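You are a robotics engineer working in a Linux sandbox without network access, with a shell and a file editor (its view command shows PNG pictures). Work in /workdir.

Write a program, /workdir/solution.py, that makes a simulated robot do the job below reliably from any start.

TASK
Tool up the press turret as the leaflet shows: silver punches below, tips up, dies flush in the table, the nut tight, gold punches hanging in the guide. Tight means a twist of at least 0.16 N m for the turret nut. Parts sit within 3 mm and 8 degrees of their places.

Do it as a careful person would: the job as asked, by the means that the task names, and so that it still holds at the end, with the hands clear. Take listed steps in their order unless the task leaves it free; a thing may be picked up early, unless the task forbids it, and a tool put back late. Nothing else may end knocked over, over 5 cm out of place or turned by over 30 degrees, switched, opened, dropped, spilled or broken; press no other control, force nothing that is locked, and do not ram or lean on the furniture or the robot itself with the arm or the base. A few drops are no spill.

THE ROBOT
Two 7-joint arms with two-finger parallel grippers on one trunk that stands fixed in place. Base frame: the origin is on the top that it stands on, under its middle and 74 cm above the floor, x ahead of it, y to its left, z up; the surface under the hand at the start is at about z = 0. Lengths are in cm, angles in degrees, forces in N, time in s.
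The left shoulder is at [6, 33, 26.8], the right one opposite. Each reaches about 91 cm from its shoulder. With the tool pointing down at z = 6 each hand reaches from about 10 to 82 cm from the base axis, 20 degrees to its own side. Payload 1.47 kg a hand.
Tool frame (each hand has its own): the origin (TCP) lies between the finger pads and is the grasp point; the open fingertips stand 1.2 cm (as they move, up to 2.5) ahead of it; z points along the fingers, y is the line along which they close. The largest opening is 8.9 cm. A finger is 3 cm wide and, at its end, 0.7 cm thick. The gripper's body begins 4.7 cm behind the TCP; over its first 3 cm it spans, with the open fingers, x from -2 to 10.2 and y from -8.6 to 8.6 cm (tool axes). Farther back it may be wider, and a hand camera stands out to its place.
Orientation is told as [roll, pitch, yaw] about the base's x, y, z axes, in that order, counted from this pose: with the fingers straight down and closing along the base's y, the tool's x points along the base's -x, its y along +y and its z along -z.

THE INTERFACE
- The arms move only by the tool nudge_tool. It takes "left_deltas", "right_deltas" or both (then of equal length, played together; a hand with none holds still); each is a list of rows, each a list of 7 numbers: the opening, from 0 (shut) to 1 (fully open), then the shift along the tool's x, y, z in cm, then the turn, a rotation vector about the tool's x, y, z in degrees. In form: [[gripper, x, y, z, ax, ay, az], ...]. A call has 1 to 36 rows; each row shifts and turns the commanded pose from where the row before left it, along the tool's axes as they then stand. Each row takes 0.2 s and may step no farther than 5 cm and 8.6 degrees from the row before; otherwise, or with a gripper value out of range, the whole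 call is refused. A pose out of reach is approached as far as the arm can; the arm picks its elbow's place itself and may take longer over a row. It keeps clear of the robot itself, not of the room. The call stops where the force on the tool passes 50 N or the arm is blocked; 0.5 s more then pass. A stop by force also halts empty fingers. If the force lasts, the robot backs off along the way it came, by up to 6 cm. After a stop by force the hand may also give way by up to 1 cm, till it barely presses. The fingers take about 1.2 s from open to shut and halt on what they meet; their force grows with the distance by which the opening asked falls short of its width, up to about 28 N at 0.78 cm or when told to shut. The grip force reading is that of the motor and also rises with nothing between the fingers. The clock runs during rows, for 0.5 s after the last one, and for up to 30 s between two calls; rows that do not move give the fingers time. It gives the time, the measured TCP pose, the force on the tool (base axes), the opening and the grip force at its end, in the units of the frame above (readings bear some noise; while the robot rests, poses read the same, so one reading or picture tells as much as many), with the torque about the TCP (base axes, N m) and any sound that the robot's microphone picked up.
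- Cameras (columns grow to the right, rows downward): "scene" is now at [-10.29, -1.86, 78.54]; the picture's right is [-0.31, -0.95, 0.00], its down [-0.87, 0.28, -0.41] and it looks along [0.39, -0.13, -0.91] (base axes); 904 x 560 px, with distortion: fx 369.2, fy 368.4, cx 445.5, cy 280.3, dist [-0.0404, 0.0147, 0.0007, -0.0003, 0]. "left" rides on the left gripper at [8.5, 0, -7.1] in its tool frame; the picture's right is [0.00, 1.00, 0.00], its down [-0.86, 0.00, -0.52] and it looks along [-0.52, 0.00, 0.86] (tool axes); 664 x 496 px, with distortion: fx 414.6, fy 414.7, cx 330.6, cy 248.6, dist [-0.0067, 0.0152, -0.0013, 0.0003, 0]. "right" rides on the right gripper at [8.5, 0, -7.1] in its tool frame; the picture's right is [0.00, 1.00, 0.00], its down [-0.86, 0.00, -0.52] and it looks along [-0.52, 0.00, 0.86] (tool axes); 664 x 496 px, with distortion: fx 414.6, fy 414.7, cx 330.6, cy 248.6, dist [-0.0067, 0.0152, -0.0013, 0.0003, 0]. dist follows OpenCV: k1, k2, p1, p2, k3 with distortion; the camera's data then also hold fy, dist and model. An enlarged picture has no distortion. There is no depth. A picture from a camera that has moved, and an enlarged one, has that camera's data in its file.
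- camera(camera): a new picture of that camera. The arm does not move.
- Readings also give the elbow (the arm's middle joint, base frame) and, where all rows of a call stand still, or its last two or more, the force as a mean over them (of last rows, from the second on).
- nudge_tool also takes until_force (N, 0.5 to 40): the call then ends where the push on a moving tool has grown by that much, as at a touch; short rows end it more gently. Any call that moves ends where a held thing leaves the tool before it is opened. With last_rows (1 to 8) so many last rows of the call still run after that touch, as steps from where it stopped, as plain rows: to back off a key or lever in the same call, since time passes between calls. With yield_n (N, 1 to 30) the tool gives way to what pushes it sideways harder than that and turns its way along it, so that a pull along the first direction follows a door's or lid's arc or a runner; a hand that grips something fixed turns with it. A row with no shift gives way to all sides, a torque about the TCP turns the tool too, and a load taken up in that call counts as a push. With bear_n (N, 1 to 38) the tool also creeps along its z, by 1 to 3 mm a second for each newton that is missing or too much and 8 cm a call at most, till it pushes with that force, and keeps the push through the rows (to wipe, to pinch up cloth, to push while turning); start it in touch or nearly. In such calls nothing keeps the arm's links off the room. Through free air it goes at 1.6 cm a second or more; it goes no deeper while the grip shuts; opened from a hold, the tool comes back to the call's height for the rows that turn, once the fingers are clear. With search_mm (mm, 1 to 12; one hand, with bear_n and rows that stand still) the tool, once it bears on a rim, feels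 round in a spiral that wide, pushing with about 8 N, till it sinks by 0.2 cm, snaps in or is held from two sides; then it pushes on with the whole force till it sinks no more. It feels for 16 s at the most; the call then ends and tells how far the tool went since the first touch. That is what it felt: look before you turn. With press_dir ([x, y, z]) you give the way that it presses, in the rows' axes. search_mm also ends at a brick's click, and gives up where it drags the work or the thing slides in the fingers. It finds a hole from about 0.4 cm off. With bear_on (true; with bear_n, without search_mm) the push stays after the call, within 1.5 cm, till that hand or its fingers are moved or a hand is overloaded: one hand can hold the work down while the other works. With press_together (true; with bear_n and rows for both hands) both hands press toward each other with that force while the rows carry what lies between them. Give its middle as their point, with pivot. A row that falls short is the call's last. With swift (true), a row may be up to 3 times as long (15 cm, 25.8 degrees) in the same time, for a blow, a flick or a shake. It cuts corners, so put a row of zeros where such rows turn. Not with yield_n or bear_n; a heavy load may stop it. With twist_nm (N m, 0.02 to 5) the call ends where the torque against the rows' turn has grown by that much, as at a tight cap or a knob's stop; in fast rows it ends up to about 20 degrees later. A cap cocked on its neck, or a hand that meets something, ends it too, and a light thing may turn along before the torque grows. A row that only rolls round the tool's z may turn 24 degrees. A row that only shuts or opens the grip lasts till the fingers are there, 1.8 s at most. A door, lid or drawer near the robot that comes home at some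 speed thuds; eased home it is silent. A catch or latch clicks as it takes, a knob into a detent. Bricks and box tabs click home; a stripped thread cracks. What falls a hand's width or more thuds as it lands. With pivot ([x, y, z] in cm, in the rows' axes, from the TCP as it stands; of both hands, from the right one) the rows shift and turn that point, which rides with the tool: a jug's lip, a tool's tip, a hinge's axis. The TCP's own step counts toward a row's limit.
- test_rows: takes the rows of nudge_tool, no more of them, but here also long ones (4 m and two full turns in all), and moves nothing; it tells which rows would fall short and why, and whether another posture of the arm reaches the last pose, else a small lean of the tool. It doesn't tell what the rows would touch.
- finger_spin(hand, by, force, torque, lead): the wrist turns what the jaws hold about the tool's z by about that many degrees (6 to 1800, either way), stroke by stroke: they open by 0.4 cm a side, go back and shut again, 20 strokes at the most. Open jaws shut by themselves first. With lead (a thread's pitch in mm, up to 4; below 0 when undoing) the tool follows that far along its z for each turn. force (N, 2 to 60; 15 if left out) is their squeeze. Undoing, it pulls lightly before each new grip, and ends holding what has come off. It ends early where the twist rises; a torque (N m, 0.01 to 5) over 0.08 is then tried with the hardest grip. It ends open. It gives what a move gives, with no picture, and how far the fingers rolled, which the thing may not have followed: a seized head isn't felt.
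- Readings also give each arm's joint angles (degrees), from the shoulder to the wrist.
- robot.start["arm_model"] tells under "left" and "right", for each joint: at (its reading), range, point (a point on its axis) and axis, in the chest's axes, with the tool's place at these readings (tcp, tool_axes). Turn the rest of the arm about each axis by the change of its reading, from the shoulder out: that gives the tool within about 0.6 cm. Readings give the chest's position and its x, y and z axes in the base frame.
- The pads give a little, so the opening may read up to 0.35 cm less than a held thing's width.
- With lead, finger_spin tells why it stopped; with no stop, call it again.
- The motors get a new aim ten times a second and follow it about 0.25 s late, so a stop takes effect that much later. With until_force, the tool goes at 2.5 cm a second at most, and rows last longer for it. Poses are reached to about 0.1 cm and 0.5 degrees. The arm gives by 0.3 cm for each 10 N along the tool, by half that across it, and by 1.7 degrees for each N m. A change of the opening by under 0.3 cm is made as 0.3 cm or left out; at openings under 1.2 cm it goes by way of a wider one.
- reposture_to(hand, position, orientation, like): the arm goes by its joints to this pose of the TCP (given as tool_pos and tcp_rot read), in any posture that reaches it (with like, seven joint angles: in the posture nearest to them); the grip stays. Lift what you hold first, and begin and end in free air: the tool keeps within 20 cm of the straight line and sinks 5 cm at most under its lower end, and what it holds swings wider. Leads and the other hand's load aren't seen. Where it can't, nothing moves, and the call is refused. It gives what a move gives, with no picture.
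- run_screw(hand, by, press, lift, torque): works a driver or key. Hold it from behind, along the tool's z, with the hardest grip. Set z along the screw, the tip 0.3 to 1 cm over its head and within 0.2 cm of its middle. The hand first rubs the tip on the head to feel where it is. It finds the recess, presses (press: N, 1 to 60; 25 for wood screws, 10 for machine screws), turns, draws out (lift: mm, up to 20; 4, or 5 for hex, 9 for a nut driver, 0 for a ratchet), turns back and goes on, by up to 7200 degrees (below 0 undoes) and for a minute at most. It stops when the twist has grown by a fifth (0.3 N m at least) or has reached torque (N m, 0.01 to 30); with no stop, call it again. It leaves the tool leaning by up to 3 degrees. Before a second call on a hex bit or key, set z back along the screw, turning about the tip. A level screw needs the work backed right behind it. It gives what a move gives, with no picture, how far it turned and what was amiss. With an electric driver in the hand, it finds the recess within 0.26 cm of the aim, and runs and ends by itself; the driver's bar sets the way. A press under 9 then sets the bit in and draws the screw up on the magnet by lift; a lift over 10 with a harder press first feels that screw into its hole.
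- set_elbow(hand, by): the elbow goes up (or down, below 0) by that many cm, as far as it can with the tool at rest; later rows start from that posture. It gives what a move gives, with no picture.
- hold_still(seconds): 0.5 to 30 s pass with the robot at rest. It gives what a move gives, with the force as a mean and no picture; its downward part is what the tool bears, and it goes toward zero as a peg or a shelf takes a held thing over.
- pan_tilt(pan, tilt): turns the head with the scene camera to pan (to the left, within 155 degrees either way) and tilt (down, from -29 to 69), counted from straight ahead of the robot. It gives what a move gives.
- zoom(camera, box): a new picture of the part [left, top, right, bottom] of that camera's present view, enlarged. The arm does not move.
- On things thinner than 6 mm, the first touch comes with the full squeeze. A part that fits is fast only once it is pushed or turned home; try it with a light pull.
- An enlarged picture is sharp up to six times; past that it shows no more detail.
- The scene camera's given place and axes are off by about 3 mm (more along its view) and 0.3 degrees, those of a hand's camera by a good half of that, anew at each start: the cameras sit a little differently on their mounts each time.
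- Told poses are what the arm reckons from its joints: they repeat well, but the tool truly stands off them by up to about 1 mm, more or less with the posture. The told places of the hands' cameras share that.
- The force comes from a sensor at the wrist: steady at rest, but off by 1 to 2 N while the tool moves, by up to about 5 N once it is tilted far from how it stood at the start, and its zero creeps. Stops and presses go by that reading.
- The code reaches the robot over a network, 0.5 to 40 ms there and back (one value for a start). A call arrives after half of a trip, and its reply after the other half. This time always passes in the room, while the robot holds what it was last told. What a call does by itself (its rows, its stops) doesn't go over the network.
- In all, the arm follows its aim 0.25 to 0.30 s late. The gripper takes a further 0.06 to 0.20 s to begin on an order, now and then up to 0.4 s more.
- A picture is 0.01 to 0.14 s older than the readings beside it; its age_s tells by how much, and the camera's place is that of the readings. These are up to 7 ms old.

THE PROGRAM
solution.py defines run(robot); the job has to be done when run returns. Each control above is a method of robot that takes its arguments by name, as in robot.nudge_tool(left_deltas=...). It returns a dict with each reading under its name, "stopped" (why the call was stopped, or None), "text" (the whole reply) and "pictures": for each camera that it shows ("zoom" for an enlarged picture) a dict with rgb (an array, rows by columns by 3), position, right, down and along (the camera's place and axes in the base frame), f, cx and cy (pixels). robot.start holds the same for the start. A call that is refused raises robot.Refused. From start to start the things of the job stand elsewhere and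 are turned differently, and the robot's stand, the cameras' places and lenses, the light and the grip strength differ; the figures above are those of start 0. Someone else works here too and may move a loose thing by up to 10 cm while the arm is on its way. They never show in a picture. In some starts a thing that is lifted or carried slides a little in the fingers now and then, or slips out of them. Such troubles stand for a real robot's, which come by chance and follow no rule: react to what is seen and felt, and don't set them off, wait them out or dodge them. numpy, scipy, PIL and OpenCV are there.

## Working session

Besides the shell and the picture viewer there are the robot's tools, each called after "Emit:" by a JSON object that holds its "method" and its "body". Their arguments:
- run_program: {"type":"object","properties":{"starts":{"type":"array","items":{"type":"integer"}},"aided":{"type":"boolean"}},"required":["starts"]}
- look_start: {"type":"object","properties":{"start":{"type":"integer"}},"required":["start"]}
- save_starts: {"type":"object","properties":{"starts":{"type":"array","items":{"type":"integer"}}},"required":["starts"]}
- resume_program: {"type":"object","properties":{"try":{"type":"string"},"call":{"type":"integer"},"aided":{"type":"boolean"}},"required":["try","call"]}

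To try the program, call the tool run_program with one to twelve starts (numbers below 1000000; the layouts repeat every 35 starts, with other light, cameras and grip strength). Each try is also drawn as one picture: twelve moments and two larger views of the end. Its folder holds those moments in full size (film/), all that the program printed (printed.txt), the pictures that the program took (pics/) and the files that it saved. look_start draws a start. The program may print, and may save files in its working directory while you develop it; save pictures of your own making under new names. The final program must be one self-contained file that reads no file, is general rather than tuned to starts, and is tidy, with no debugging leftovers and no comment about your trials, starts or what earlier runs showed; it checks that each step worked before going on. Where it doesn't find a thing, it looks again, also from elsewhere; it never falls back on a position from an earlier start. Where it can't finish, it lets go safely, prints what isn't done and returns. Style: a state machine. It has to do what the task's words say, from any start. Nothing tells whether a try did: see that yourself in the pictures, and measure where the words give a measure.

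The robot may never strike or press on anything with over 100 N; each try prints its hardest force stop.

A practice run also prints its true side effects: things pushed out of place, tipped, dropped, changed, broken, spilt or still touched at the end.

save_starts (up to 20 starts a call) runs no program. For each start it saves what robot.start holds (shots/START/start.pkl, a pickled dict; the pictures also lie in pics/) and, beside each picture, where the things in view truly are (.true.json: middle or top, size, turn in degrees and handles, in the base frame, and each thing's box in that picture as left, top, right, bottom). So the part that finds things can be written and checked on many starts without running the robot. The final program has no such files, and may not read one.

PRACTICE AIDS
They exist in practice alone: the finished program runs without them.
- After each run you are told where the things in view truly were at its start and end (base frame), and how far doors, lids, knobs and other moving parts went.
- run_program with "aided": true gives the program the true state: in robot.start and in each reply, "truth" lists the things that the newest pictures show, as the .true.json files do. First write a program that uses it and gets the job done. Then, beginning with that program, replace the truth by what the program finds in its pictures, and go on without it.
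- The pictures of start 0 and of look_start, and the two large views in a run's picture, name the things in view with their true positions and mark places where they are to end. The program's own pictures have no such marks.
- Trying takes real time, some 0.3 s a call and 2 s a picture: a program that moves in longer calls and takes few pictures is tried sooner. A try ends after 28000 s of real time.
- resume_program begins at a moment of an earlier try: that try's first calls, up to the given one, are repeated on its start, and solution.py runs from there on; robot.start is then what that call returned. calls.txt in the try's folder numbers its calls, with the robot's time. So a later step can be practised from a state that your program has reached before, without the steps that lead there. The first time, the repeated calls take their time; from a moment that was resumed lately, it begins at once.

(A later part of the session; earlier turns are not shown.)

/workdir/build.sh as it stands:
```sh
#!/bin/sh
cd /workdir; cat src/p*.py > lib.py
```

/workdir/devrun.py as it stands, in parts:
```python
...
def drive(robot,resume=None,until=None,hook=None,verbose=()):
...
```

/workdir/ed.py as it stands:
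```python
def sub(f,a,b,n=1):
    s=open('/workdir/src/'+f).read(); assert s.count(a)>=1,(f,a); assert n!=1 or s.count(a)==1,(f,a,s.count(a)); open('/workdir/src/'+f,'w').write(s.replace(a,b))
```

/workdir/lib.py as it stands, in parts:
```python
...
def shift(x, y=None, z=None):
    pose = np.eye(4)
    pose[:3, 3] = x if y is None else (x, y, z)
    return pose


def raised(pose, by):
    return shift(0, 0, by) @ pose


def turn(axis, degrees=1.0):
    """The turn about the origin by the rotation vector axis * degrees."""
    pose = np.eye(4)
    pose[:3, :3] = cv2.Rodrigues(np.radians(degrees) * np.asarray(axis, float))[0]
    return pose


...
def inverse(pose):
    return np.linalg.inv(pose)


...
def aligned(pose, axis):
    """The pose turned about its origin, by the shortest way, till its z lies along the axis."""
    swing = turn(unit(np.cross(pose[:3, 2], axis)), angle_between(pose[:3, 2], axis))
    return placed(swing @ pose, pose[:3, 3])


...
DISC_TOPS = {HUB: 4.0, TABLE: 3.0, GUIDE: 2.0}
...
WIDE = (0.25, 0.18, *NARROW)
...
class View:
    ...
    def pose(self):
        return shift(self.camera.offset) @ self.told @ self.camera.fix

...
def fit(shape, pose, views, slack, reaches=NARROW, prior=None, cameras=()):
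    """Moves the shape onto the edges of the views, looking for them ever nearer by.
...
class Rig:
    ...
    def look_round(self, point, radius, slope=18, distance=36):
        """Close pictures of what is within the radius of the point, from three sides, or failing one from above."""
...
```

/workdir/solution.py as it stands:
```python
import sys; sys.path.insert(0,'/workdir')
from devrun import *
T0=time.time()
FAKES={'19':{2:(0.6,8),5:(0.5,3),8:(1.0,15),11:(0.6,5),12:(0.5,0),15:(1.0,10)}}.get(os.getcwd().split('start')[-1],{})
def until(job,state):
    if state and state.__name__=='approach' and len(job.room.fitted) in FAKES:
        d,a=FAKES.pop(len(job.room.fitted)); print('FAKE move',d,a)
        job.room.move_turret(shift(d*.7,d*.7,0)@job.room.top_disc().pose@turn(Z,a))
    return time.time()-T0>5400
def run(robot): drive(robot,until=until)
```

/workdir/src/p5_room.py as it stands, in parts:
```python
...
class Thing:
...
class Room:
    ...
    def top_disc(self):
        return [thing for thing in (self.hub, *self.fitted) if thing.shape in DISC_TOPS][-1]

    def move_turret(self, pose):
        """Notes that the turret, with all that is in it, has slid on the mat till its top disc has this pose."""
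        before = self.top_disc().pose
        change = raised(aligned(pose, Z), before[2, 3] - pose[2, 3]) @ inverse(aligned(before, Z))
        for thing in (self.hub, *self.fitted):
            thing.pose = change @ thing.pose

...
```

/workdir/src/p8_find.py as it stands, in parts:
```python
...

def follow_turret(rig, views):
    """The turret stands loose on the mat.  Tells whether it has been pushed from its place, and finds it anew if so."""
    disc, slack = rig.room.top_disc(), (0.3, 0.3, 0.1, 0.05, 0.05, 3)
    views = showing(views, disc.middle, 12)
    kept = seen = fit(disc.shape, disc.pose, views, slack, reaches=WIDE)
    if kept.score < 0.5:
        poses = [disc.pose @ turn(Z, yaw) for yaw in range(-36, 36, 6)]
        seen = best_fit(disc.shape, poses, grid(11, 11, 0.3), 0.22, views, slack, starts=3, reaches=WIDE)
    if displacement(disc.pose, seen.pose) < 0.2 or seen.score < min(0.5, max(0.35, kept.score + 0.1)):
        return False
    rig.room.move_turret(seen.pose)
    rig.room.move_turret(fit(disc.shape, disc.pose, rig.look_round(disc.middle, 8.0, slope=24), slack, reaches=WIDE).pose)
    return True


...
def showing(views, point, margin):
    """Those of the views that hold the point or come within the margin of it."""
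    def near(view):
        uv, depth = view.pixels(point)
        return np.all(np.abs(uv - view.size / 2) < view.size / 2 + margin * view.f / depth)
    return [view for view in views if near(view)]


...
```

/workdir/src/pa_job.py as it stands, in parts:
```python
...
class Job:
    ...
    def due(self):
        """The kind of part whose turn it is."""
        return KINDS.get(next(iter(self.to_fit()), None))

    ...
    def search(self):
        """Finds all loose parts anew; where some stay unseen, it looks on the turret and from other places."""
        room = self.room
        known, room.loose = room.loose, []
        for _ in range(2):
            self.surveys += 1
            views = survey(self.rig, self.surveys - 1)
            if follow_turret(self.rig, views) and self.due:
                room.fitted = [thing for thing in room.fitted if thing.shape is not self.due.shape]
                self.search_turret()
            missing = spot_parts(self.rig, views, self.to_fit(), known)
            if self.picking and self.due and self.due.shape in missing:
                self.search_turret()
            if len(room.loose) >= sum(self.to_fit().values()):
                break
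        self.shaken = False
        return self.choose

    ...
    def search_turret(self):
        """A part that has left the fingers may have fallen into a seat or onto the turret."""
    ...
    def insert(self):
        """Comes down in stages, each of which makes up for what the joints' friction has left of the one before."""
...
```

```bash
cd /workdir && cat src/p2_shapes.py && sed -n 1,90p src/p9_plan.py
```

```text
# ---------------------------------------------------------------------------------------------------------------------
# The parts and the fixtures, as solids whose edges can be drawn into a picture
# ---------------------------------------------------------------------------------------------------------------------

STATIONS = [3.73 * towards(72 * k) for k in range(5)]


def circle(x, y, radius, z, spacing):
    a = np.linspace(0, 2 * np.pi, max(10, int(2 * np.pi * radius / spacing)), endpoint=False)
    return (np.c_[x + radius * np.cos(a), y + radius * np.sin(a), np.full(len(a), z)],
            np.c_[-np.sin(a), np.cos(a), np.zeros(len(a))])


def line(start, end, spacing):
    step = np.subtract(end, start)
    count = max(1, round(np.linalg.norm(step) / spacing))
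    return start + np.outer((np.arange(count) + 0.5) / count, step), np.tile(unit(step), (count, 1))


def polygon(corners):
    corners = np.array(corners, float)
    return list(zip(corners, np.roll(corners, -1, axis=0)))


def pentagon(apothem, z):
    return polygon([apothem / math.cos(math.pi / 5) * towards(36 + 72 * k) + z * Z for k in range(5)])


def centred(*rims):
    return [(0, 0, radius, z) for radius, z in rims]


def at_stations(*rims):
    return [(x, y, radius, z) for x, y, _ in STATIONS for radius, z in rims]


@dataclass(eq=False)
class Shape:
    """A turned solid with the outline [(radius, height)], sharp rims [(x, y, radius, height)] and straight edges."""
    name: str
    outline: list
    rims: list = field(default_factory=list)
    lines: list = field(default_factory=list)
    spacing: float = 0.12                               # between the points that stand for its edges
    round: bool = True                                  # it looks the same however it is turned about its axis

    def __post_init__(self):
        self.radii, self.heights = np.array(self.outline, float).T
        self.heights = self.heights + 1e-5 * np.arange(len(self.heights))
        self.length, self.radius = self.heights[-1], self.radii.max()
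        self.drawings = {}

    def skin(self):
        """Points all over the solid."""
        corners = np.array([(0, self.heights[0]), *self.outline, (0, self.length)])
        spacing = 0.45 if self.radius < 5.7 else 1.5
        profile = [corners[1:-1]] + [line(a, b, spacing)[0] for a, b in zip(corners, corners[1:])]
        return np.vstack([circle(0, 0, radius, z, max(spacing, radius / 6))[0] for radius, z in np.vstack(profile)])

    def gap(self, points):
        """How far the points, given in the solid's frame, are outside it."""
        radius, z = np.hypot(points[..., :1], points[..., 1:2]), points[..., 2:]
        outward = np.maximum(radius - np.maximum(self.radii[:-1], self.radii[1:]), 0)
        return np.hypot(outward, np.maximum(np.maximum(self.heights[:-1] - z, z - self.heights[1:]), 0)).min(axis=-1)

    def lowest(self, pose):
        """The height of the solid's lowest point."""
        along = pose[2, 2]
        return pose[2, 3] + np.min(self.heights * along - self.radii * math.sqrt(max(0.0, 1 - along * along)))

    def drawing(self, spacing):
        if spacing not in self.drawings:
            curves = [circle(*rim, spacing) for rim in self.rims] + [line(*ends, spacing) for ends in self.lines]
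            self.drawings[spacing] = [np.vstack(part) for part in zip(*curves)]
        return self.drawings[spacing]

    def edges(self, eye, spacing):
        """Points and tangents of the edges that are seen from the eye, all in the solid's frame."""
        curves = [self.drawing(spacing)]
        distance, bearing = math.hypot(eye[0], eye[1]), math.atan2(eye[1], eye[0])
        for (r0, z0), (r1, z1) in zip(self.outline, self.outline[1:]):
            if z1 - z0 < 0.25 or not self.round and max(r0, r1) < 1.5:
                continue
            cosine = (r0 + (r1 - r0) / (z1 - z0) * (eye[2] - z0)) / max(distance, 1e-6)
            if abs(cosine) < 0.9:
                for a in (bearing - math.acos(cosine), bearing + math.acos(cosine)):
                    out = np.array([math.cos(a), math.sin(a), 0.0])
                    curves.append(line(r0 * out + z0 * Z, r1 * out + z1 * Z, spacing * 0.5))
        points, tangents = (np.vstack(part) for part in zip(*curves))
        sight = eye - points
        sight /= np.linalg.norm(sight, axis=1, keepdims=True)
        ray = points[:, None] + sight[:, None] * np.geomspace(0.2, 1.3 * self.length + self.radius, 20)[:, None]
        wall = np.interp(ray[..., 2], self.heights, self.radii, left=0, right=0)
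        inside = (np.hypot(ray[..., 0], ray[..., 1]) < wall - 0.02) & (np.abs(ray[..., 2] - points[:, None, 2]) > 0.16)
        seen = ~inside.any(axis=1) & (np.abs(np.sum(sight * tangents, axis=1)) < 0.93)
        return points[seen], tangents[seen]


class Sheet(Shape):
    """A flat thing, known by its border."""

    def __init__(self, name, corners, rims=(), filled=False):
        reach = np.linalg.norm(corners, axis=1).max()
        super().__init__(name, [(reach, 0), (reach, np.max(corners, axis=0)[2])], list(rims), polygon(corners), 0.5, False)
        if filled:
            sides = line(corners[0], corners[3], 1.0)[0], line(corners[1], corners[2], 1.0)[0]
            self.skin = np.vstack([line(a, b, 1.0)[0] for a, b in zip(*sides)])
        else:
            self.skin = np.vstack([line(a, b, 0.4)[0] for a, b in self.lines])

    def edges(self, eye, spacing):
        return self.drawing(spacing)


@functools.lru_cache(maxsize=None)
def upper_part(shape, height):
    """What is to be seen of a turned solid that is sunk into a hole up to this height."""
    outline = [(np.interp(height, shape.heights, shape.radii), height)] + [(r, z) for r, z in shape.outline if z > height]
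    return Shape(shape.name, outline, [rim for rim in shape.rims if rim[3] >= height])


def upended(shape, name):
    top = shape.outline[-1][1]
    return Shape(name, [(r, top - z) for r, z in reversed(shape.outline)],
                 [(x, y, r, top - z) for x, y, r, z in shape.rims])


LOWER = Shape("lower punch",
              [(0.85, 0), (0.95, 0.1), (0.95, 0.9), (0.85, 1.0), (0.55, 1.0), (0.55, 1.3), (0.7, 1.45), (0.7, 4.75),
               (0.4, 5.25), (0.4, 6.72), (0.32, 6.8)],
              centred((0.85, 0), (0.95, 0.1), (0.95, 0.9), (0.85, 1.0), (0.7, 1.45), (0.33, 6.8)))
UPPER = upended(LOWER, "upper punch")
DIE = Shape("die", [(1.12, 0), (1.2, 0.08), (1.2, 1.72), (1.12, 1.8)],
            centred((0.43, 0.12), (1.12, 0), (1.2, 0.08), (1.2, 1.72), (1.12, 1.8), (0.56, 1.8), (0.43, 1.68)))
NUT = Shape("nut", [(1.1, 0), (1.1, 0.4), (1.48, 0.4), (1.6, 0.52), (1.6, 1.68), (1.48, 1.8)],
            centred((0.62, 0), (1.1, 0), (1.1, 0.4), (1.59, 0.52), (1.59, 1.68), (1.48, 1.8), (0.62, 1.8)), spacing=0.15)
HUB = Shape("hub", [(5.6, 0), (5.6, 0.98), (5.2, 0.98), (5.2, 3.78), (1.7, 3.78), (1.7, 5.8), (1.2, 5.8), (1.2, 15.6),
                    (0.6, 16.4), (0.6, 18.6)],
            centred((5.6, 0.98), (5.2, 3.78)) + at_stations((1.09, 3.78), (0.99, 3.68)), spacing=0.25, round=False)
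TABLE = Shape("die table", [(5.2, 0), (5.2, 2.87), (5.11, 3.0), (1.65, 3.0), (1.65, 7.06), (1.56, 7.2)],
              centred((5.2, 2.87), (5.11, 3.0), (1.65, 7.06), (1.56, 7.2)) + at_stations((1.33, 3.0), (1.24, 2.87)),
              pentagon(1.04, 7.2), spacing=0.25, round=False)
GUIDE = Shape("punch guide", [(5.2, 0), (5.2, 1.87), (5.11, 2.0), (1.65, 2.0), (1.65, 3.46), (1.56, 3.6)],
              centred((5.2, 1.87), (5.11, 2.0), (1.65, 3.46), (1.56, 3.6)) + at_stations((0.82, 2.0), (0.73, 1.87)),
              pentagon(1.04, 3.6), spacing=0.25, round=False)
DISC_TOPS = {HUB: 4.0, TABLE: 3.0, GUIDE: 2.0}

MAT_HALF, MAT_TOP = np.array([13.0, 34.0]), 0.8
RING = Shape("ring", [(1.27, 0), (1.27, 0.8)], centred((1.27, 0.78), (1.0, 0.8)))
TUBE = Shape("tube", [(1.05, 0), (1.05, 3.6)], centred((1.05, 3.6), (0.78, 3.6)))
HOLDERS = [(shape, shift(-1.2, side * (10.5 + 5 * k), 0)) for shape, side in ((RING, 1), (TUBE, -1)) for k in range(5)]
MAT = Sheet("mat", [(*(MAT_HALF * signs), 0) for signs in ((1, 1), (-1, 1), (-1, -1), (1, -1))],
            [(*at[:2, 3], radius, z) for shape, at in HOLDERS for _, _, radius, z in shape.rims])
LEAFLET = Sheet("leaflet", [(0, 21, 0.3), (0, -21, 0.3), (15.1, -21, 26.4), (15.1, 21, 26.4)], filled=True)
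LEAFLET.skin = np.vstack([LEAFLET.skin, *(line((0, y, 0.3), (19.3, y, 0.3), 0.8)[0] for y in (-21, 21))])       # with its foot
PEDESTAL = Shape("pedestal", [(6.4, 0), (6.4, 18), (10, 20), (10, 33)])
MAST = Shape("mast", [(5.8, 0), (5.8, 70)])
HEAP = Shape("heap of cloth", [(0, 0), (0, 13)])
HEAP.skin = line((0, 0, 0), (0, 0, 13), 1.3)[0]


# ---------------------------------------------------------------------------------------------------------------------
# Planning: how to take a part, and how to bring it to its seat or, for a better grip, to a free place
# ---------------------------------------------------------------------------------------------------------------------

@dataclass(eq=False)
class Kind:
    """Where the parts of one shape belong, and how they are held.  Heights count from a part's foot."""
    shape: Shape
    spots: list                                         # its places in the receiver's frame, seen from above
    receiver: Shape
    seat: float                                         # the height of its foot over the receiver's
    entry: float                                        # how far over its seat it meets the receiver
    width: float                                        # between the fingers
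    band: tuple                                         # the stretch that has this width
    sunk: float                                         # up to here the receiver is in the fingers' way
    holds: list                                         # the grips that suit the seat, the best first: see `grips`
    rights_itself: float = 0                            # from this lean it settles on its foot
    most_drop: float = 1.4                              # up to this far over its seat the receiver guides it

    def drop(self, grip):
        """How far over its seat the part has to be let go from this grip (the tool's pose in its frame)."""
        tips = place(grip, [(x, 0, fingertip(self.width)) for x in (-1.5, 1.5)])
        return max(0.0, self.sunk + 0.12 - tips[:, 2].min())

    def rests(self):
        """The tilts with which it may be put down: those that leave it standing, and then the one of lying."""
        standing = sorted({0, self.rights_itself / 2, self.rights_itself})
        return [standing, [{LOWER: 94, UPPER: 86}.get(self.shape, 90)]] if self.shape.round else [standing]


MIDDLE = [np.zeros(3)]
LEAFLET_ORDER = [
    Kind(LOWER, STATIONS, HUB, 1.6, 2.4, 1.4, (1.45, 4.75), 2.4,
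         [(-25, 2.7, 0), (-32, 2.7, 0), (-18, 2.9, -0.45), (12, 3.5, 0.45), (-40, 2.7, 0), (-40, 1.6, 0), (-32, 1.6, 0)]),
    Kind(TABLE, MIDDLE, HUB, 5.8, 12.8, 3.3, (3.0, 7.06), 5.8, [(0, 5.6, 0), (-9, 5.4, 0), (9, 5.4, 0)], 12),
    Kind(DIE, STATIONS, TABLE, 1.2, 1.8, 2.4, (0.08, 1.72), 1.8,
         [(-6, 0.85, 0), (6, 0.85, 0), (0, 0.95, -0.45), (0, 0.95, 0.45), (-15, 0.8, 0), (15, 0.8, 0)], 25),
    Kind(GUIDE, MIDDLE, HUB, 13.0, 5.6, 3.3, (2.0, 3.46), 2.0, [(0, 2.25, 0), (-9, 2.25, 0), (9, 2.25, 0)], 12),
    Kind(NUT, MIDDLE, HUB, 16.6, 2.0, 3.2, (0.52, 1.68), 0.0, [(0, 0.55, 0)], 20),
    Kind(UPPER, STATIONS, GUIDE, -3.8, 5.8, 1.9, (5.9, 6.7), 5.8,
         [(0, 5.65, 0), (-15, 5.4, 0), (15, 5.4, 0), (-30, 4.8, 0), (30, 4.8, 0), (-40, 4.8, 0), (40, 4.8, 0), (-50, 4.4, 0),
          (50, 4.4, 0)], most_drop=2.3)]
KINDS = {kind.shape: kind for kind in LEAFLET_ORDER}
SPINS = [turn(Z, 7.5 * k) for k in range(48)]
MOST_TILT = 62                                          # of the hand
HOVER = 1.6                                             # a part is lined up this far over its receiver
RELEASE_GAP = 0.8                                       # by how much the fingers open to let go


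@functools.lru_cache(maxsize=None)
def grips(width, band, slant, depth, offset=0):
    """Poses of the tool, in a part's frame, that take it by its sides along the band; the best first.

    The tool stands at this slant to the part, its fingers reach down to this height, and their tips' middle lies about
    this far off the part's axis.
    """
    tip, sine, options = fingertip(width), abs(math.sin(math.radians(slant))), []
    axis = np.outer(np.arange(band[0] + 0.025, band[1], 0.05), Z)
    grip = raised(DOWN @ turn(Y, slant) @ shift(0, 0, -tip), depth + 1.5 * sine)
    for sideways in np.arange(-2.4, 2.5, 0.15):
        x, _, z = place(inverse(shift(sideways, 0, 0) @ grip), axis).T
        touch = (np.abs(x) < 1.3) & (z < tip - 0.2 * sine) & (z > tip - 3)
        if 0.05 * touch.sum() > 0.55:
            firmness = min(0.05 * touch.sum(), 2.0) - 0.2 * abs(x[touch].mean()) - 0.8 * abs(sideways - offset)
            options.append((-firmness, shift(sideways, 0, 0) @ grip))
    return [grip for _, grip in easiest(options)]


def end_grips(shape, way, sideways):
    """Poses of the tool, in a part's frame, that take it by its two ends; the deepest first."""
    return [shift(shape.length / 2 * Z) @ turn(X, 90 * way) @ shift(sideways, 0, beyond - fingertip(shape.length))
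            for beyond in (0.5, 0.35, 0.2)]


def by_the_ends(grip):
    return abs(grip[2, 1]) > 0.7


def levelled(thing):
    """The thing's pose, turned about its own axis till its y is level."""
    return placed(turn(Z, heading(thing.pose[:3, 2])) @ turn(Y, lean(thing.pose)), thing.pose[:3, 3])


def levelling(grip):
    """The turns about its own axis that let a tilted part be held from above, with a level line of closing."""
    if by_the_ends(grip):
        return [turn(Z, -heading(grip[:3, 2]))]
    return [turn(Z, degrees - heading(grip[:3, 1])) for degrees in (90, -90)]
```

```bash
cd /workdir && cat > /tmp/e.py <<'EOF'
import sys; sys.path.insert(0,'/workdir')
from ed import sub
sub('p5_room.py','''    def move_turret(self, pose):
        """Notes that the turret, with all that is in it, has slid on the mat till its top disc has this pose."""
        before = self.top_disc().pose
        change = raised(aligned(pose, Z), before[2, 3] - pose[2, 3]) @ inverse(aligned(before, Z))
''','''    def move_turret(self, before, after):
        """Notes that the turret, with all that is in it, has slid on the mat as one of its discs has between these poses."""
        change = raised(aligned(after, Z), before[2, 3] - after[2, 3]) @ inverse(aligned(before, Z))
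''')
sub('p8_find.py','''def follow_turret(rig, views):
    """The turret stands loose on the mat.  Tells whether it has been pushed from its place, and finds it anew if so."""
    disc, slack = rig.room.top_disc(), (0.3, 0.3, 0.1, 0.05, 0.05, 3)
    views = showing(views, disc.middle, 12)
''','''def follow_turret(rig, views, disc):
    """The turret stands loose on the mat.  Tells whether this disc shows it pushed from its place, and finds it anew if so."""
    views, slack = showing(views, disc.middle, 12), (0.3, 0.3, 0.1, 0.05, 0.05, 3)
''')
sub('p8_find.py','''    rig.room.move_turret(seen.pose)
    rig.room.move_turret(fit(disc.shape, disc.pose, rig.look_round(disc.middle, 8.0, slope=24), slack, reaches=WIDE).pose)
''','''    rig.room.move_turret(disc.pose, seen.pose)
    views = rig.look_round(Thing(disc.shape, seen.pose).middle, 8.0, slope=24)
    rig.room.move_turret(seen.pose, fit(disc.shape, seen.pose, views, slack, reaches=WIDE).pose)
''')
sub('pa_job.py','''            if follow_turret(self.rig, views) and self.due:''','''            if follow_turret(self.rig, views, room.top_disc()) and self.due:''')
sub('pa_job.py','''            if self.picking and self.due and self.due.shape in missing:
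                self.search_turret()
''','''            if self.picking and self.due and self.due.shape in missing:
                if self.due.shape in DISC_TOPS:
                    follow_turret(self.rig, views, Thing(self.due.shape, raised(room.hub.pose, self.due.seat)))
                self.search_turret()
''')
EOF
python3 /tmp/e.py && ./build.sh && ls runs/035_start19/state_03* && grep -n -E '^== |FAKE' runs/035_start19/log.txt | sed -n 55,90p; cat probe.py | head -20
```

```text
runs/035_start19/state_0301.pkl
runs/035_start19/state_0302.pkl
runs/035_start19/state_0304.pkl
runs/035_start19/state_0305.pkl
runs/035_start19/state_0310.pkl
runs/035_start19/state_0313.pkl
runs/035_start19/state_0314.pkl
runs/035_start19/state_0319.pkl
runs/035_start19/state_0321.pkl
runs/035_start19/state_0332.pkl
runs/035_start19/state_0333.pkl
224:== [291] t=505 real=872 carry lower punch left
226:== [294] t=517 real=889 line_up lower punch left
231:== [295] t=517 real=890 insert lower punch left
233:== [299] t=525 real=910 release lower punch left
235:== [301] t=528 real=917 check  left
238:== [302] t=528 real=918 choose  left
240:FAKE move 0.5 3
241:== [302] t=528 real=919 approach  left
242:== [304] t=534 real=924 sight  left
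244:== [305] t=534 real=926 take  left
248:== [310] t=542 real=939 carry die table left
250:== [313] t=547 real=950 line_up die table left
253:== [314] t=547 real=951 insert die table left
256:== [319] t=559 real=988 release die table left
258:== [321] t=562 real=997 check  left
263:== [332] t=578 real=1017 recover  left
264:== [333] t=579 real=1019 search  left
291:== [441] t=774 real=1427 choose  right
294:== [441] t=774 real=1427 recover  right
295:== [442] t=789 real=1438 search  right
321:== [561] t=1001 real=1863 choose  right
324:== [561] t=1001 real=1863 recover  right
325:== [562] t=1011 real=1871 search  right
351:== [669] t=1190 real=2200 choose  right
354:== [669] t=1190 real=2200 recover  right
355:== [670] t=1201 real=2209 search  right
380:== [788] t=1410 real=2599 choose  right
383:== [788] t=1410 real=2599 recover  right
384:== [789] t=1421 real=2608 search  right
409:== [900] t=1619 real=2990 choose  right
412:== [900] t=1619 real=2990 recover  right
413:== [901] t=1630 real=3000 search  right
436:== [1009] t=1830 real=3381 choose  right
439:== [1009] t=1830 real=3381 recover  right
440:== [1010] t=1842 real=3390 search  right
463:== [1120] t=2064 real=3772 choose  right
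def run(robot):
    s=robot.start
    print(s['text'][:60].replace('\n',' '), [ (k,s[k]) for k in ('stopped','right_tool_pos','right_contact_force','left_tool_pos')])
    r=robot.zoom(camera='scene',box=[380,240,560,380])
    t=r['truth']; t=t['things'] if isinstance(t,dict) else t
    print([(x['name'],x.get('centre'),x.get('yaw')) for x in t if 'hub' in x['name'] or ('lower' in x['name'])])
```

```bash
cd /workdir && cat > stub.py <<'EOF'
import sys; sys.path.insert(0,'/workdir')
from devrun import *
T0=time.time()
START=os.getcwd().split('start')[-1]
FAKES={'19':{8:(1.0,15),11:(0.6,5),12:(0.5,0),15:(1.0,10)}}.get(START,{})
RESUME={'19':'/workdir/runs/035_start19/state_0333.pkl'}.get(START)
def until(job,state):
    if state and state.__name__=='approach' and len(job.room.fitted) in FAKES:
        d,a=FAKES.pop(len(job.room.fitted)); print('FAKE move',d,a)
        p=job.room.top_disc().pose
        job.room.move_turret(p,shift(d*.7,d*.7,0)@p@turn(Z,a))
    return time.time()-T0>4200
def run(robot): drive(robot,until=until,resume=RESUME)
EOF
cp stub.py solution.py
```

```text
(no output)
```

Emit:
{"method": "resume_program", "body": {"try": "035_start19", "call": 333, "aided": true}}

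```text
start 19: the program ran to its end; ended at 2390 s after 1011 calls; force stops 0; side effects: none; picture: runs/036_start19/film.png
truly, at the start (base frame, cm): die table middle [40.3, -25.3, 4.4], turned -69.0 degrees; punch guide middle [37.4, -40.2, 2.6], turned -90.0 degrees; lower punch middle [24.0, -3.4, 4.2], turned -58.0 degrees; turret die middle [40.1, 21.9, 1.3], turned -58.0 degrees; upper punch middle [25.6, -33.7, 4.2], turned 86.0 degrees; lower punch middle [22.0, -27.4, 4.2], turned 25.0 degrees; turret die middle [23.5, 7.7, 1.7], turned 99.0 degrees; upper punch middle [33.4, -2.4, 4.2], turned -27.0 degrees; lower punch middle [32.6, 9.2, 4.2], turned 142.0 degrees; turret die middle [19.4, 3.1, 1.7], turned -130.0 degrees; upper punch middle [25.6, -38.9, 4.2], turned 156.0 degrees; lower punch middle [38.2, 3.1, 4.2], turned -112.0 degrees; turret die middle [41.4, 11.6, 1.7], turned 162.0 degrees; lower punch middle [31.7, 16.5, 4.2], turned 103.0 degrees; turret die middle [40.8, -8.3, 1.7], turned -96.0 degrees; upper punch middle [25.3, -45.6, 4.2], turned 127.0 degrees
truly, at the end (base frame, cm): die table middle [25.6, -13.0, 10.2], turned -90.0 degrees; punch guide middle [25.5, -13.0, 15.6], turned -91.0 degrees; turret die middle [22.1, -14.1, 8.7], turned 49.0 degrees; upper punch middle [23.4, -9.9, 13.4], turned 160.0 degrees; upper punch middle [22.0, -14.1, 13.4], turned 60.0 degrees; upper punch middle [25.6, -38.9, 4.2], turned 156.0 degrees; lower punch middle [23.3, -10.0, 5.8], turned -8.0 degrees; turret die middle [23.4, -10.0, 8.7], turned 61.0 degrees; upper punch middle [25.5, -16.7, 13.4], turned -99.0 degrees; turret die middle [29.0, -14.1, 8.7], turned -148.0 degrees; upper punch middle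 [25.3, -45.6, 4.2], turned 127.0 degrees; turret nut middle [25.5, -13.0, 18.3], turned -68.0 degrees; work t-shirt middle [54.2, -51.8, 4.4], its own corners (two of the hem, then the upper outer ends) [[44.8, -52.6, 0.4], [55.2, -49.8, 0.2], [46.1, -64.6, 1.2], [47.3, -45.8, 0.1]], the middle of its top edge [65.2, -55.0, 0.4], 12% lying open; turret hub middle [25.5, -13.0, 10.1], turned -90.0 degrees; tooling board middle [30.0, -13.0, 2.2], turned -90.0 degrees
left: {'upper punch': 2} setbacks 8.75 real 3449
```

```bash
cd /workdir && grep -n -E '^[a-z_]+: |FAKE|follow_turret|== .*(search|recover|report|give)' runs/036_start19/log.txt | cut -c1-190; tail -12 runs/036_start19/log.txt | cut -c1-200
```

```text
1:== [333] t=0 real=0 search  left
22:      fit follow_turret hub: [ 25.92 -12.82   1.09] lean 0.0 yaw -86.9 score 0.18/0.00 moved [-0.04 -0.12  0.29] [-0.01  0.01  0.28]
23:      best follow_turret hub: [ 25.74 -13.08   0.64] lean 0.0 score 0.27/0.00
26:      fit follow_turret die table: [ 25.75 -13.01   6.36] lean 0.1 yaw -90.0 score 0.45/0.00 moved [-0.2  -0.31 -0.24] [ 0.05 -0.03 -2.88]
27:      best follow_turret die table: [ 25.75 -13.06   6.26] lean 0.1 score 0.48/0.00
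31:      fit follow_turret hub: [ 25.84 -12.73   0.87] lean 0.0 yaw -87.0 score 0.19/0.00 moved [-0.12 -0.03  0.07] [ 0.01 -0.01  0.16]
32:      best follow_turret hub: [ 25.67 -13.1    1.16] lean 0.0 score 0.29/0.00
33:      fit follow_turret die table: [ 25.7  -13.02   6.69] lean 0.0 yaw -89.5 score 0.39/0.00 moved [-0.26 -0.32  0.09] [-0.01  0.   -2.36]
34:      best follow_turret die table: [ 25.7  -13.06   6.73] lean 0.0 score 0.41/0.00
49:choose: no die table is to be seen
51:== [440] t=768 real=392 recover  right
52:== [441] t=782 real=404 search  right
56:      fit follow_turret hub: [ 25.89 -12.8    0.83] lean 0.0 yaw -89.7 score 0.15/0.00 moved [-0.06 -0.1   0.03] [-0.01  0.01 -2.53]
57:      best follow_turret hub: [ 25.52 -13.11   1.  ] lean 0.0 score 0.25/0.00
62:      fit follow_turret die table: [ 25.71 -13.02   6.58] lean 0.1 yaw -89.2 score 0.31/0.00 moved [-0.24 -0.31 -0.02] [ 0.08  0.02 -2.1 ]
63:      best follow_turret die table: [ 25.69 -13.07   6.51] lean 0.1 score 0.35/0.00
66:      fit follow_turret hub: [ 25.85 -12.68   0.85] lean 0.0 yaw -88.9 score 0.15/0.00 moved [-0.11  0.02  0.05] [ 0.    0.   -1.81]
67:      best follow_turret hub: [ 26.17 -13.27   0.87] lean 0.0 score 0.17/0.00
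68:      fit follow_turret die table: [ 25.63 -13.04   6.68] lean 0.0 yaw -90.0 score 0.42/0.00 moved [-0.32 -0.34  0.08] [-0.01  0.01 -2.84]
69:      best follow_turret die table: [ 25.6  -13.07   6.69] lean 0.0 score 0.50/0.00
84:choose: no die table is to be seen
86:== [561] t=993 real=838 recover  right
87:== [562] t=1006 real=847 search  right
91:      fit follow_turret hub: [ 25.84 -12.75   0.81] lean 0.0 yaw -86.3 score 0.14/0.00 moved [-0.12 -0.05  0.01] [ 0.01 -0.    0.81]
92:      best follow_turret hub: [ 25.42 -13.27   0.71] lean 0.0 score 0.21/0.00
95:      fit follow_turret die table: [ 25.71 -13.02   6.58] lean 0.0 yaw -88.8 score 0.28/0.00 moved [-0.25 -0.31 -0.02] [ 0.04  0.01 -1.67]
96:      best follow_turret die table: [ 25.68 -13.12   6.51] lean 0.0 score 0.35/0.00
100:      fit follow_turret hub: [ 25.91 -12.76   0.94] lean 0.0 yaw -84.5 score 0.17/0.00 moved [-0.05 -0.06  0.14] [0.   0.01 2.67]
101:      best follow_turret hub: [ 25.43 -13.08   0.81] lean 0.0 score 0.27/0.00
102:      fit follow_turret die table: [ 25.7  -13.02   6.65] lean 0.1 yaw -88.9 score 0.32/0.00 moved [-0.25 -0.32  0.05] [-0.01  0.05 -1.77]
103:      best follow_turret die table: [ 25.59 -13.11   6.66] lean 0.0 score 0.50/0.00
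104:      fit follow_turret die table: [ 25.65 -13.06   6.62] lean 0.0 yaw -90.4 score 0.51/0.00 moved [ 0.06  0.05 -0.05] [ 0.02  0.01 -0.06]
167:FAKE move 1.0 15
182:line_up: the die table is not where it was
183:== [732] t=1298 real=1396 recover die left
199:== [752] t=1332 real=1462 search  left
203:      fit follow_turret die table: [ 26.28 -12.4    6.53] lean 0.1 yaw -77.2 score 0.09/0.00 moved [-0.06 -0.05 -0.08] [ 0.01  0.   -1.75]
204:      best follow_turret die table: [ 25.71 -13.     6.6 ] lean 0.1 score 0.46/0.00
205:      fit follow_turret die table: [ 25.64 -13.04   6.59] lean 0.1 yaw -90.1 score 0.47/0.00 moved [-0.07 -0.04 -0.02] [-0.02 -0.02 -0.04]
293:FAKE move 0.6 5
327:check: the punch guide is not home
328:== [914] t=1575 real=1899 recover  right
329:== [915] t=1577 real=1901 search  right
332:      fit follow_turret die table: [ 26.04 -12.67   6.74] lean 0.1 yaw -85.9 score 0.09/0.00 moved [-0.02 -0.06  0.13] [ 0.    0.   -0.79]
333:      best follow_turret die table: [ 25.69 -13.13   6.74] lean 0.0 score 0.24/0.00
335:      fit follow_turret punch guide: [ 26.12 -12.8   13.62] lean 0.0 yaw -83.4 score 0.14/0.00 moved [ 0.05 -0.17 -0.18] [0.   0.   1.67]
336:      best follow_turret punch guide: [ 25.66 -13.11  13.85] lean 0.0 score 0.55/0.00
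337:      fit follow_turret punch guide: [ 25.68 -13.07  13.8 ] lean 0.0 yaw -90.5 score 0.55/0.00 moved [ 0.03  0.05 -0.05] [ 0.    0.02 -0.24]
342:      fit follow_turret punch guide: [ 25.7  -13.14  13.72] lean 0.1 yaw -90.9 score 0.34/0.00 moved [ 0.03 -0.09 -0.09] [ 0.02  0.04 -0.41]
343:      best follow_turret punch guide: [ 25.7  -13.16  13.65] lean 0.1 score 0.40/0.00
352:FAKE move 0.5 0
391:check: the nut is not home
392:== [1062] t=1954 real=2760 recover  right
393:== [1063] t=1955 real=2761 search  right
396:      fit follow_turret punch guide: [ 25.68 -12.93  13.71] lean 0.0 yaw -90.5 score 0.50/0.00 moved [-0.33 -0.22 -0.1 ] [ 0.01  0.   -0.08]
397:      fit follow_turret punch guide: [ 25.67 -13.02  13.84] lean 0.0 yaw -90.4 score 0.51/0.00 moved [-0.01 -0.09  0.13] [-0.    0.03  0.08]
403:      fit follow_turret punch guide: [ 25.72 -13.14  13.73] lean 0.1 yaw -90.3 score 0.45/0.00 moved [ 0.04 -0.12 -0.08] [0.02 0.05 0.1 ]
404:      best follow_turret punch guide: [ 25.72 -13.15  13.7 ] lean 0.1 score 0.47/0.00
475:FAKE move 1.0 10
491:line_up: the punch guide is not where it was
492:== [1242] t=2242 real=3227 recover upper punch left
508:== [1262] t=2275 real=3283 search  left
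511:      fit follow_turret punch guide: [ 26.35 -12.53  13.7 ] lean 0.0 yaw -82.0 score 0.11/0.00 moved [-0.02 -0.21 -0.11] [ 0.    0.   -1.54]
512:      best follow_turret punch guide: [ 25.71 -12.92  13.89] lean 0.0 score 0.40/0.00
513:      fit follow_turret punch guide: [ 25.64 -13.03  13.79] lean 0.0 yaw -90.8 score 0.44/0.00 moved [-0.07 -0.11 -0.1 ] [0.02 0.01 0.53]
== [1333] t=2371 real=3415 insert upper punch right
      feel [1337] at [ 25.6  -16.7   19.33] err [0.01 0.03 0.08] F [ 0.4 -0.3 -1. ] T [ 0.04  0.08 -0.01] w 1.89 
      feel [1338] at [ 25.62 -16.74  18.43] err [ 0.03 -0.01 -0.02] F [ 0.4 -0.3 -0.9] T [ 0.05  0.07 -0.01] w 1.89 
== [1338] t=2380 real=3434 release upper punch right
      grip [1339] at [ 25.63 -16.74  18.41] err  F [ 0.3 -0.4 -0.2] T [ 0.05  0.06 -0.01] w 2.67 
== [1340] t=2383 real=3440 check  right
      TRUTH [1341] upper punch [25.5, -16.7, 13.4] tilt 1 yaw -99.0
      best over_seat upper punch: [ 25.6  -16.7   10.06] lean 0.1 score 0.68/0.00
== [1341] t=2383 real=3441 choose  right
     plan upper punch [ 25.49 -45.67   4.28] right yaw 160 lean 15 3.9 None
== [1341] t=2383 real=3442 approach  right
      feel [1344] at [ 26.1  -45.87  15.13] err [-0.01  0.03  0.03] F [ 0.   0.2 -0.4] T [-0.02  0.03  0.  ] w 3.87 
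```

```bash
cd /workdir && cat src/p7_rig.py
```

```text
# ---------------------------------------------------------------------------------------------------------------------
# The two hands in the room.  One works while the other waits at its side
# ---------------------------------------------------------------------------------------------------------------------

TRAVEL_ROOM = 1.9
SLIDE = 2.5                                             # by how much a carried part may slide down in the fingers
TALLEST_PART = 8.0                                      # an empty hand travels over it, as things may have been moved


def crowding(gap):
    """How unwelcome a gap is: not at all from 1.5 cm on, and beyond measure under 2 mm."""
    return math.inf if gap < 0.2 else max(0.0, 1.5 - gap) ** 2 / (gap + 0.1)


def easiest(options):
    """Those of the options (effort, ...) that can be done, the easiest first."""
    return sorted((option for option in options if option[0] < 25), key=lambda option: option[0])


class Rig:
    def __init__(self, robot):
        self.robot = robot
        self.hands = [Hand(robot, side) for side in ("left", "right")]
        self.scene = Camera("scene", robot.start["pictures"]["scene"])
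        self.room = Room([hand.arm.shoulder for hand in self.hands])
        self.own_parts = Obstacles(self.room.robot_parts)
        self.working = None

    def unfold(self):
        """Takes both hands up and aside, whatever their postures."""
        for hand in self.hands:
            hand.play(hand.rows([placed(hand.pose, (*hand.pose[:2, 3], hand.parking[2, 3]))], 4.5))
        for hand in sorted(self.hands, key=lambda hand: flat_distance(hand.pose[:3, 3], hand.parking[:3, 3])):
            hand.reposture(hand.parking)

    def use(self, hand):
        if self.working not in (None, hand):
            self.park(self.working)
        self.working = hand

    def park(self, hand):
        """Takes the empty hand to its side, and the arm into its easiest posture."""
        try:
            self.travel(hand, hand.parking)
        except NoWay:
            hand.rise(hand.parking[2, 3])
        if abs(hand.joints[2]) > 45 or hand.askew() > 8 or flat_distance(hand.pose[:3, 3], hand.parking[:3, 3]) > 2:
            hand.reposture(hand.parking)

    def route(self, hand, goal, joints, load):
        """Poses that lead from straight over the hand's place to straight over the goal, as low as things allow.

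        The load is a thing with its pose in the tool's frame.
        """
        obstacles, heights = self.room.obstacles(), []

        def gap(tool):
            corners, wrist = place(tool, hand_boxes(2.0)[2]), tool[None, :3, 3] - WRIST * tool[:3, 2]
            gaps = [obstacles.to_gripper(tool, 2.0), obstacles.to_gripper(tool, max(hand.width, hand.opening)), obstacles.to_links(wrist),
                    self.room.to_surroundings(corners), corners[:, 2].min() - (MAT_TOP if load else TALLEST_PART)]
            for part in [raised(tool @ load.pose, -slide) for slide in (0, SLIDE)] if load else ():
                gaps += [obstacles.to_part(load.shape, part), load.shape.lowest(part) - MAT_TOP]
            return min(gaps)

        across = hand.sweep_to(goal, joints)
        for pose in across:
            while (lack := TRAVEL_ROOM - gap(pose)) > 0:
                pose = raised(pose, min(lack, 3) + 0.3)
            heights.append(pose[2, 3])
        heights = np.array([max(heights[max(0, k - 2):k + 3]) for k in range(len(heights))])
        heights = np.minimum(np.maximum.accumulate(heights), np.maximum.accumulate(heights[::-1])[::-1])
        return [raised(pose, height - pose[2, 3]) for pose, height in zip(across, heights)][::2]

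    def travel(self, hand, goal, load=None, onward=()):
        """Takes the hand up, across and gently down to the goal, provided that the arm can go on through the onward poses."""
        self.use(hand)
        joints = hand.arm.posture(goal)
        across = [] if joints is None else self.route(hand, goal, joints, load)
        if not across or not hand.reaches([*across, goal, *onward]):
            if across and not load and goal is not hand.parking and hand.askew() > 15:
                self.park(hand)
                return self.travel(hand, goal, load, onward)
            hand.barred.append([goal, *onward][-1])
            raise NoWay(f"the {hand.side} arm finds no way")
        rows = hand.rows(across[:1], 3.0) + hand.still(1) if across[0][2, 3] > hand.pose[2, 3] + 0.01 else []
        hand.play(rows + hand.rows(across[1:], 4.9, start=across[0]) + hand.still(2))
        hand.confirm(across[-1])
        if across[-1][2, 3] > goal[2, 3] + 0.01 and hand.feel(goal, 8, pace=0.5, rest=1):
            raise Setback(f"the {hand.side} hand met something on its way down")
        hand.confirm(goal)

    def effort(self, hand, pose, obstacles):
        """How unwelcome the arm's posture is for this pose of the tool."""
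        joints = hand.arm.posture(pose)
        if joints is None or any(np.abs(pose - other)[:3].max(axis=0) @ (3, 3, 3, 0.5) < 1.5 for other in hand.barred):
            return math.inf
        balls = hand.arm.balls(joints)
        room = min(obstacles.to_links(balls), min(balls[:, 2].min() - MAT_TOP, self.room.to_surroundings(balls)) - LINK_RADIUS)
        cramped = max(0.0, 2 - self.own_parts.to_links(balls)) ** 2 / 4 + crowding(self.own_parts.to_gripper(pose, 4.0))
        return hand.arm.strain(joints) + crowding(room - 0.5) + cramped + np.abs(joints - hand.joints).max() / 600

    def aim(self, point, yaws, slope, distance):
        """Brings a hand's camera to look at the point, at this slope from the vertical and towards one of the yaws."""
        mount, obstacles, options = self.hands[0].mount, self.room.obstacles(), []
        for hand, yaw in itertools.product(self.hands, yaws):
            pose = tool_pose(np.zeros(3), yaw, angle_between(mount[:3, 2], Z) - slope)
            pose = placed(pose, point - place(pose @ mount, distance * Z))
            effort = self.effort(hand, pose, obstacles) + crowding(obstacles.to_gripper(pose, FULL_OPENING) - 1.5)
            options.append((effort + 0.5 * (hand is not self.working), hand, pose))
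        for _, hand, pose in easiest(options)[:6]:
            hand.opening = FULL_OPENING
            with contextlib.suppress(NoWay):
                self.travel(hand, pose)
                return hand
        return None

    def look_down(self, point):
        """Pictures from straight above the point, which together fill a hand camera's view."""
        hand = self.aim(point, range(0, 360, 30), 0, 41)
        corners = itertools.product((0, 0.48), repeat=2) if hand else ()
        return [hand.picture(hand.camera.size * np.array([corner, np.add(corner, 0.52)])) for corner in corners]

    def look_round(self, point, radius, slope=18, distance=36):
        """Close pictures of what is within the radius of the point, from three sides, or failing one from above."""
        views = []
        for yaws, slope in [(range(side - 40, side + 41, 20), slope) for side in (0, 120, 240)] + [(range(0, 360, 30), 0)]:
            hand = len(views) < 3 and self.aim(point, yaws, slope, distance)
            if hand:
                views.append(hand.look(point + radius * np.vstack([np.eye(3), -np.eye(3)])))
        return views
```

```bash
cd /workdir && cat src/p6_hand.py
```

```text
# ---------------------------------------------------------------------------------------------------------------------
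# Moving a hand and taking pictures
# ---------------------------------------------------------------------------------------------------------------------

class Setback(Exception):
    """A step did not work out."""


class NoWay(Setback):
    """The arm cannot get to a pose; it has not moved."""


def tool_pose(position, yaw, tilt=0.0):
    """The fingers down, and the camera looking towards the yaw; the tilt lifts the camera's side of the hand."""
    return shift(position) @ turn(Z, yaw) @ DOWN @ turn(Y, tilt)


def attitude(tool):
    """The tool's yaw, and the rotation vector that leans it from there."""
    plumb = aligned(tool, -Z)
    return heading(-plumb[:3, 0]), turn_of(tool @ inverse(plumb))


def enlarged(robot, camera, box, *in_the_way):
    box = np.clip(np.ravel(box), 0, np.tile(camera.size, 2))
    return View(camera, robot.zoom(camera=camera.name, box=[float(edge) for edge in box])["pictures"]["zoom"], *in_the_way)


def box_around(camera, pose, points, most=6.0):
    """The box round these points in the picture of a camera at this pose, for an enlargement of `most` at the most."""
    local = place(inverse(pose), points)
    uv = np.clip(camera.f * local[:, :2] / np.maximum(local[:, 2:], 1.0) + camera.centre, 0, camera.size)
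    half = camera.size / 2 * max(1 / most, *(np.ptp(uv, axis=0) / camera.size))
    middle = np.clip((uv.min(axis=0) + uv.max(axis=0)) / 2, half, camera.size - half)
    return [middle - half, middle + half]


def surroundings(shape, pose, margin, top=None):
    """Points that enclose the shape, or its part below `top`, with a margin."""
    return place(pose, np.vstack([circle(0, 0, shape.radius + margin, z, 1.0)[0]
                                  for z in (-margin, (shape.length if top is None else top) + margin)]))


class Hand:
    """One arm with its gripper and camera.  Every move is reckoned from the measured pose."""

    def __init__(self, robot, side):
        start = robot.start
        chest = shift(start["chest position"])
        chest[:3, :3] = Rotation.from_matrix(np.array(start["chest axes"]).T).as_matrix()
        self.robot, self.side, self.sign = robot, side, 1 if side == "left" else -1
        self.arm = Arm(start["arm_model"][side], chest)
        self.camera = Camera(side, start["pictures"][side])
        self.misreading = np.zeros(3)                   # by how much the newest picture has corrected the tool's place
        self.note(start)
        self.mount = inverse(self.pose) @ told_pose(start["pictures"][side])
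        self.opening = FULL_OPENING
        self.barred = []                                # poses that the arm has turned out not to reach
        self.parking = tool_pose(self.arm.shoulder + (17, 27 * self.sign, 12), 180 + 58 * self.sign)

    def note(self, reply):
        def read(name):
            return np.array(reply[f"{self.side}_{name}"], float)
        self.pose = shift(read("tool_pos") + self.camera.offset + self.misreading)
        self.pose[:3, :3] = Rotation.from_euler("xyz", read("tcp_rot"), degrees=True).as_matrix() @ DOWN[:3, :3]
        self.joints, self.force, self.torque = read("joint angles"), read("contact_force"), read("ft_torque")
        self.width, self.stopped = float(read("width")), reply["stopped"]
        return reply

    def rows(self, poses, pace, swing=8.4, start=None):
        """Rows through the poses, of at most `pace` cm and `swing` degrees each."""
        rows, here = [], self.pose if start is None else start
        for pose in poses:
            step, spin = pose[:3, 3] - here[:3, 3], turn_of(inverse(here) @ pose)
            count = max(1, math.ceil(np.linalg.norm(step) / pace), math.ceil(np.linalg.norm(spin) / swing))
            for _ in range(count):
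                rows.append([self.opening / FULL_OPENING, *(here[:3, :3].T @ step / count), *(spin / count)])
                here = shift(step / count) @ here @ turn(spin / count)
        return [[float(number) for number in row] for row in rows]

    def still(self, count):
        return [[self.opening / FULL_OPENING] + [0.0] * 6] * count

    def play(self, rows, **options):
        for first in range(0, len(rows), 36):
            reply = self.note(self.robot.nudge_tool(**{f"{self.side}_deltas": rows[first:first + 36]}, **options))
            if self.stopped or "out of reach" in reply["text"]:
                break
        return reply

    def reaches(self, poses):
        """Whether the robot itself finds that the arm can go through the poses."""
        rows = self.rows(poses[::-1][::math.ceil(len(poses) / 36)][::-1], math.inf, math.inf)
        return "fall short" not in self.robot.test_rows(**{f"{self.side}_deltas": rows})["text"]

    def move(self, *poses, pace=4.5, rest=1):
        """Goes through the poses in free air."""
        self.play(self.rows(poses, pace) + self.still(rest))
        self.confirm(poses[-1])

    def confirm(self, pose):
        error = inverse(pose) @ self.pose
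        if self.stopped or np.linalg.norm(error[:3, 3]) > 1.0 or np.linalg.norm(turn_of(error)) > 3:
            raise Setback(f"the {self.side} hand did not get through: {self.stopped or 'it fell short'}")

    def reposture(self, pose):
        """Goes to the pose by the joints, into the elbow-up posture."""
        angles = Rotation.from_matrix(pose[:3, :3] @ DOWN[:3, :3].T).as_euler("xyz", degrees=True)
        self.note(self.robot.reposture_to(hand=self.side, position=pose[:3, 3].tolist(), orientation=angles.tolist(),
                                          like=self.arm.posture(pose).tolist()))
        self.confirm(pose)

    def settle(self, pose, tolerance):
        """Makes up for the joints' friction, till the tool is this near to the pose."""
        for _ in range(3):
            if np.linalg.norm(pose[:3, 3] - self.pose[:3, 3]) > tolerance:
                self.move(pose)

    def askew(self):
        """How far the elbow has drifted from its place in the elbow-up posture."""
        joints = self.arm.posture(self.pose)
        return 0.0 if joints is None else np.linalg.norm(self.arm.forward(joints)[1][3] - self.arm.forward(self.joints)[1][3])

    def rise(self, height=25):
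        """Goes straight up, to where the fingers are over everything on the mat."""
        self.play(self.rows([raised(self.pose, max(0.1, height - self.pose[2, 3]))], 2.5))

    def feel(self, pose, force, pace=0.3, rest=0):
        """Goes towards the pose until the push has grown by the force; tells whether it touched something."""
        self.play(self.rows([pose], pace) + self.still(rest), until_force=force)
        return bool(self.stopped)

    def grip(self, opening):
        self.opening = float(np.clip(opening, 0, FULL_OPENING))
        self.play(self.still(1))

    def holds(self, width, least=None):
        """Whether the fingers have halted on a thing of this width, or of a lesser one down to `least`."""
        return max(self.opening + 0.35, (least or width) - 0.4) < self.width < width + 0.2

    def look(self, points, most=6.0):
        """An enlarged picture of the points."""
        return self.picture(box_around(self.camera, self.pose @ self.mount, points, most))

    def picture(self, box):
        """The tool's place is taken anew from the camera's, so that what is seen and what is done agree."""
        view = enlarged(self.robot, self.camera, box, self.mount @ self.camera.fix, finger_boxes(self.width)[:6])
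        correction = (view.told @ inverse(self.mount) - self.pose)[:3, 3] + self.camera.offset
        self.misreading, self.pose = self.misreading + correction, shift(correction) @ self.pose
        return view

    def sweep_to(self, goal, joints):
        """Poses, half a row apart, on a straight line to the goal but for a bend round the shoulder; the wrist does not wind up."""
        ends = []
        for pose, angles in ((self.pose, self.joints), (goal, joints)):
            yaw, leaning = attitude(pose)
            wrist = pose[:3, 3] - WRIST * pose[:3, 2] - self.arm.shoulder
            winding = 180 + self.sign * angles[6]
            ends.append(np.r_[wrist, leaning, winding + wrap(yaw - heading(wrist) - winding)])
        change = ends[1] - ends[0]
        turning = abs(change[6] + wrap(heading(ends[1]) - heading(ends[0]))) + np.linalg.norm(change[3:6])
        nearest = min(25.0, *(math.hypot(*end[:2]) for end in ends))
        poses = []
        for t in np.linspace(0, 1, 3 + 2 * int(max(np.linalg.norm(change[:3]) / 3.8, turning / 7.5))):
            between = ends[0] + t * change
            between[:2] *= max(1, nearest / math.hypot(*between[:2]))
            axes = turn(between[3:6]) @ tool_pose(np.zeros(3), heading(between) + between[6])
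            poses.append(placed(axes, self.arm.shoulder + between[:3] + WRIST * axes[:3, 2]))
        return poses
```

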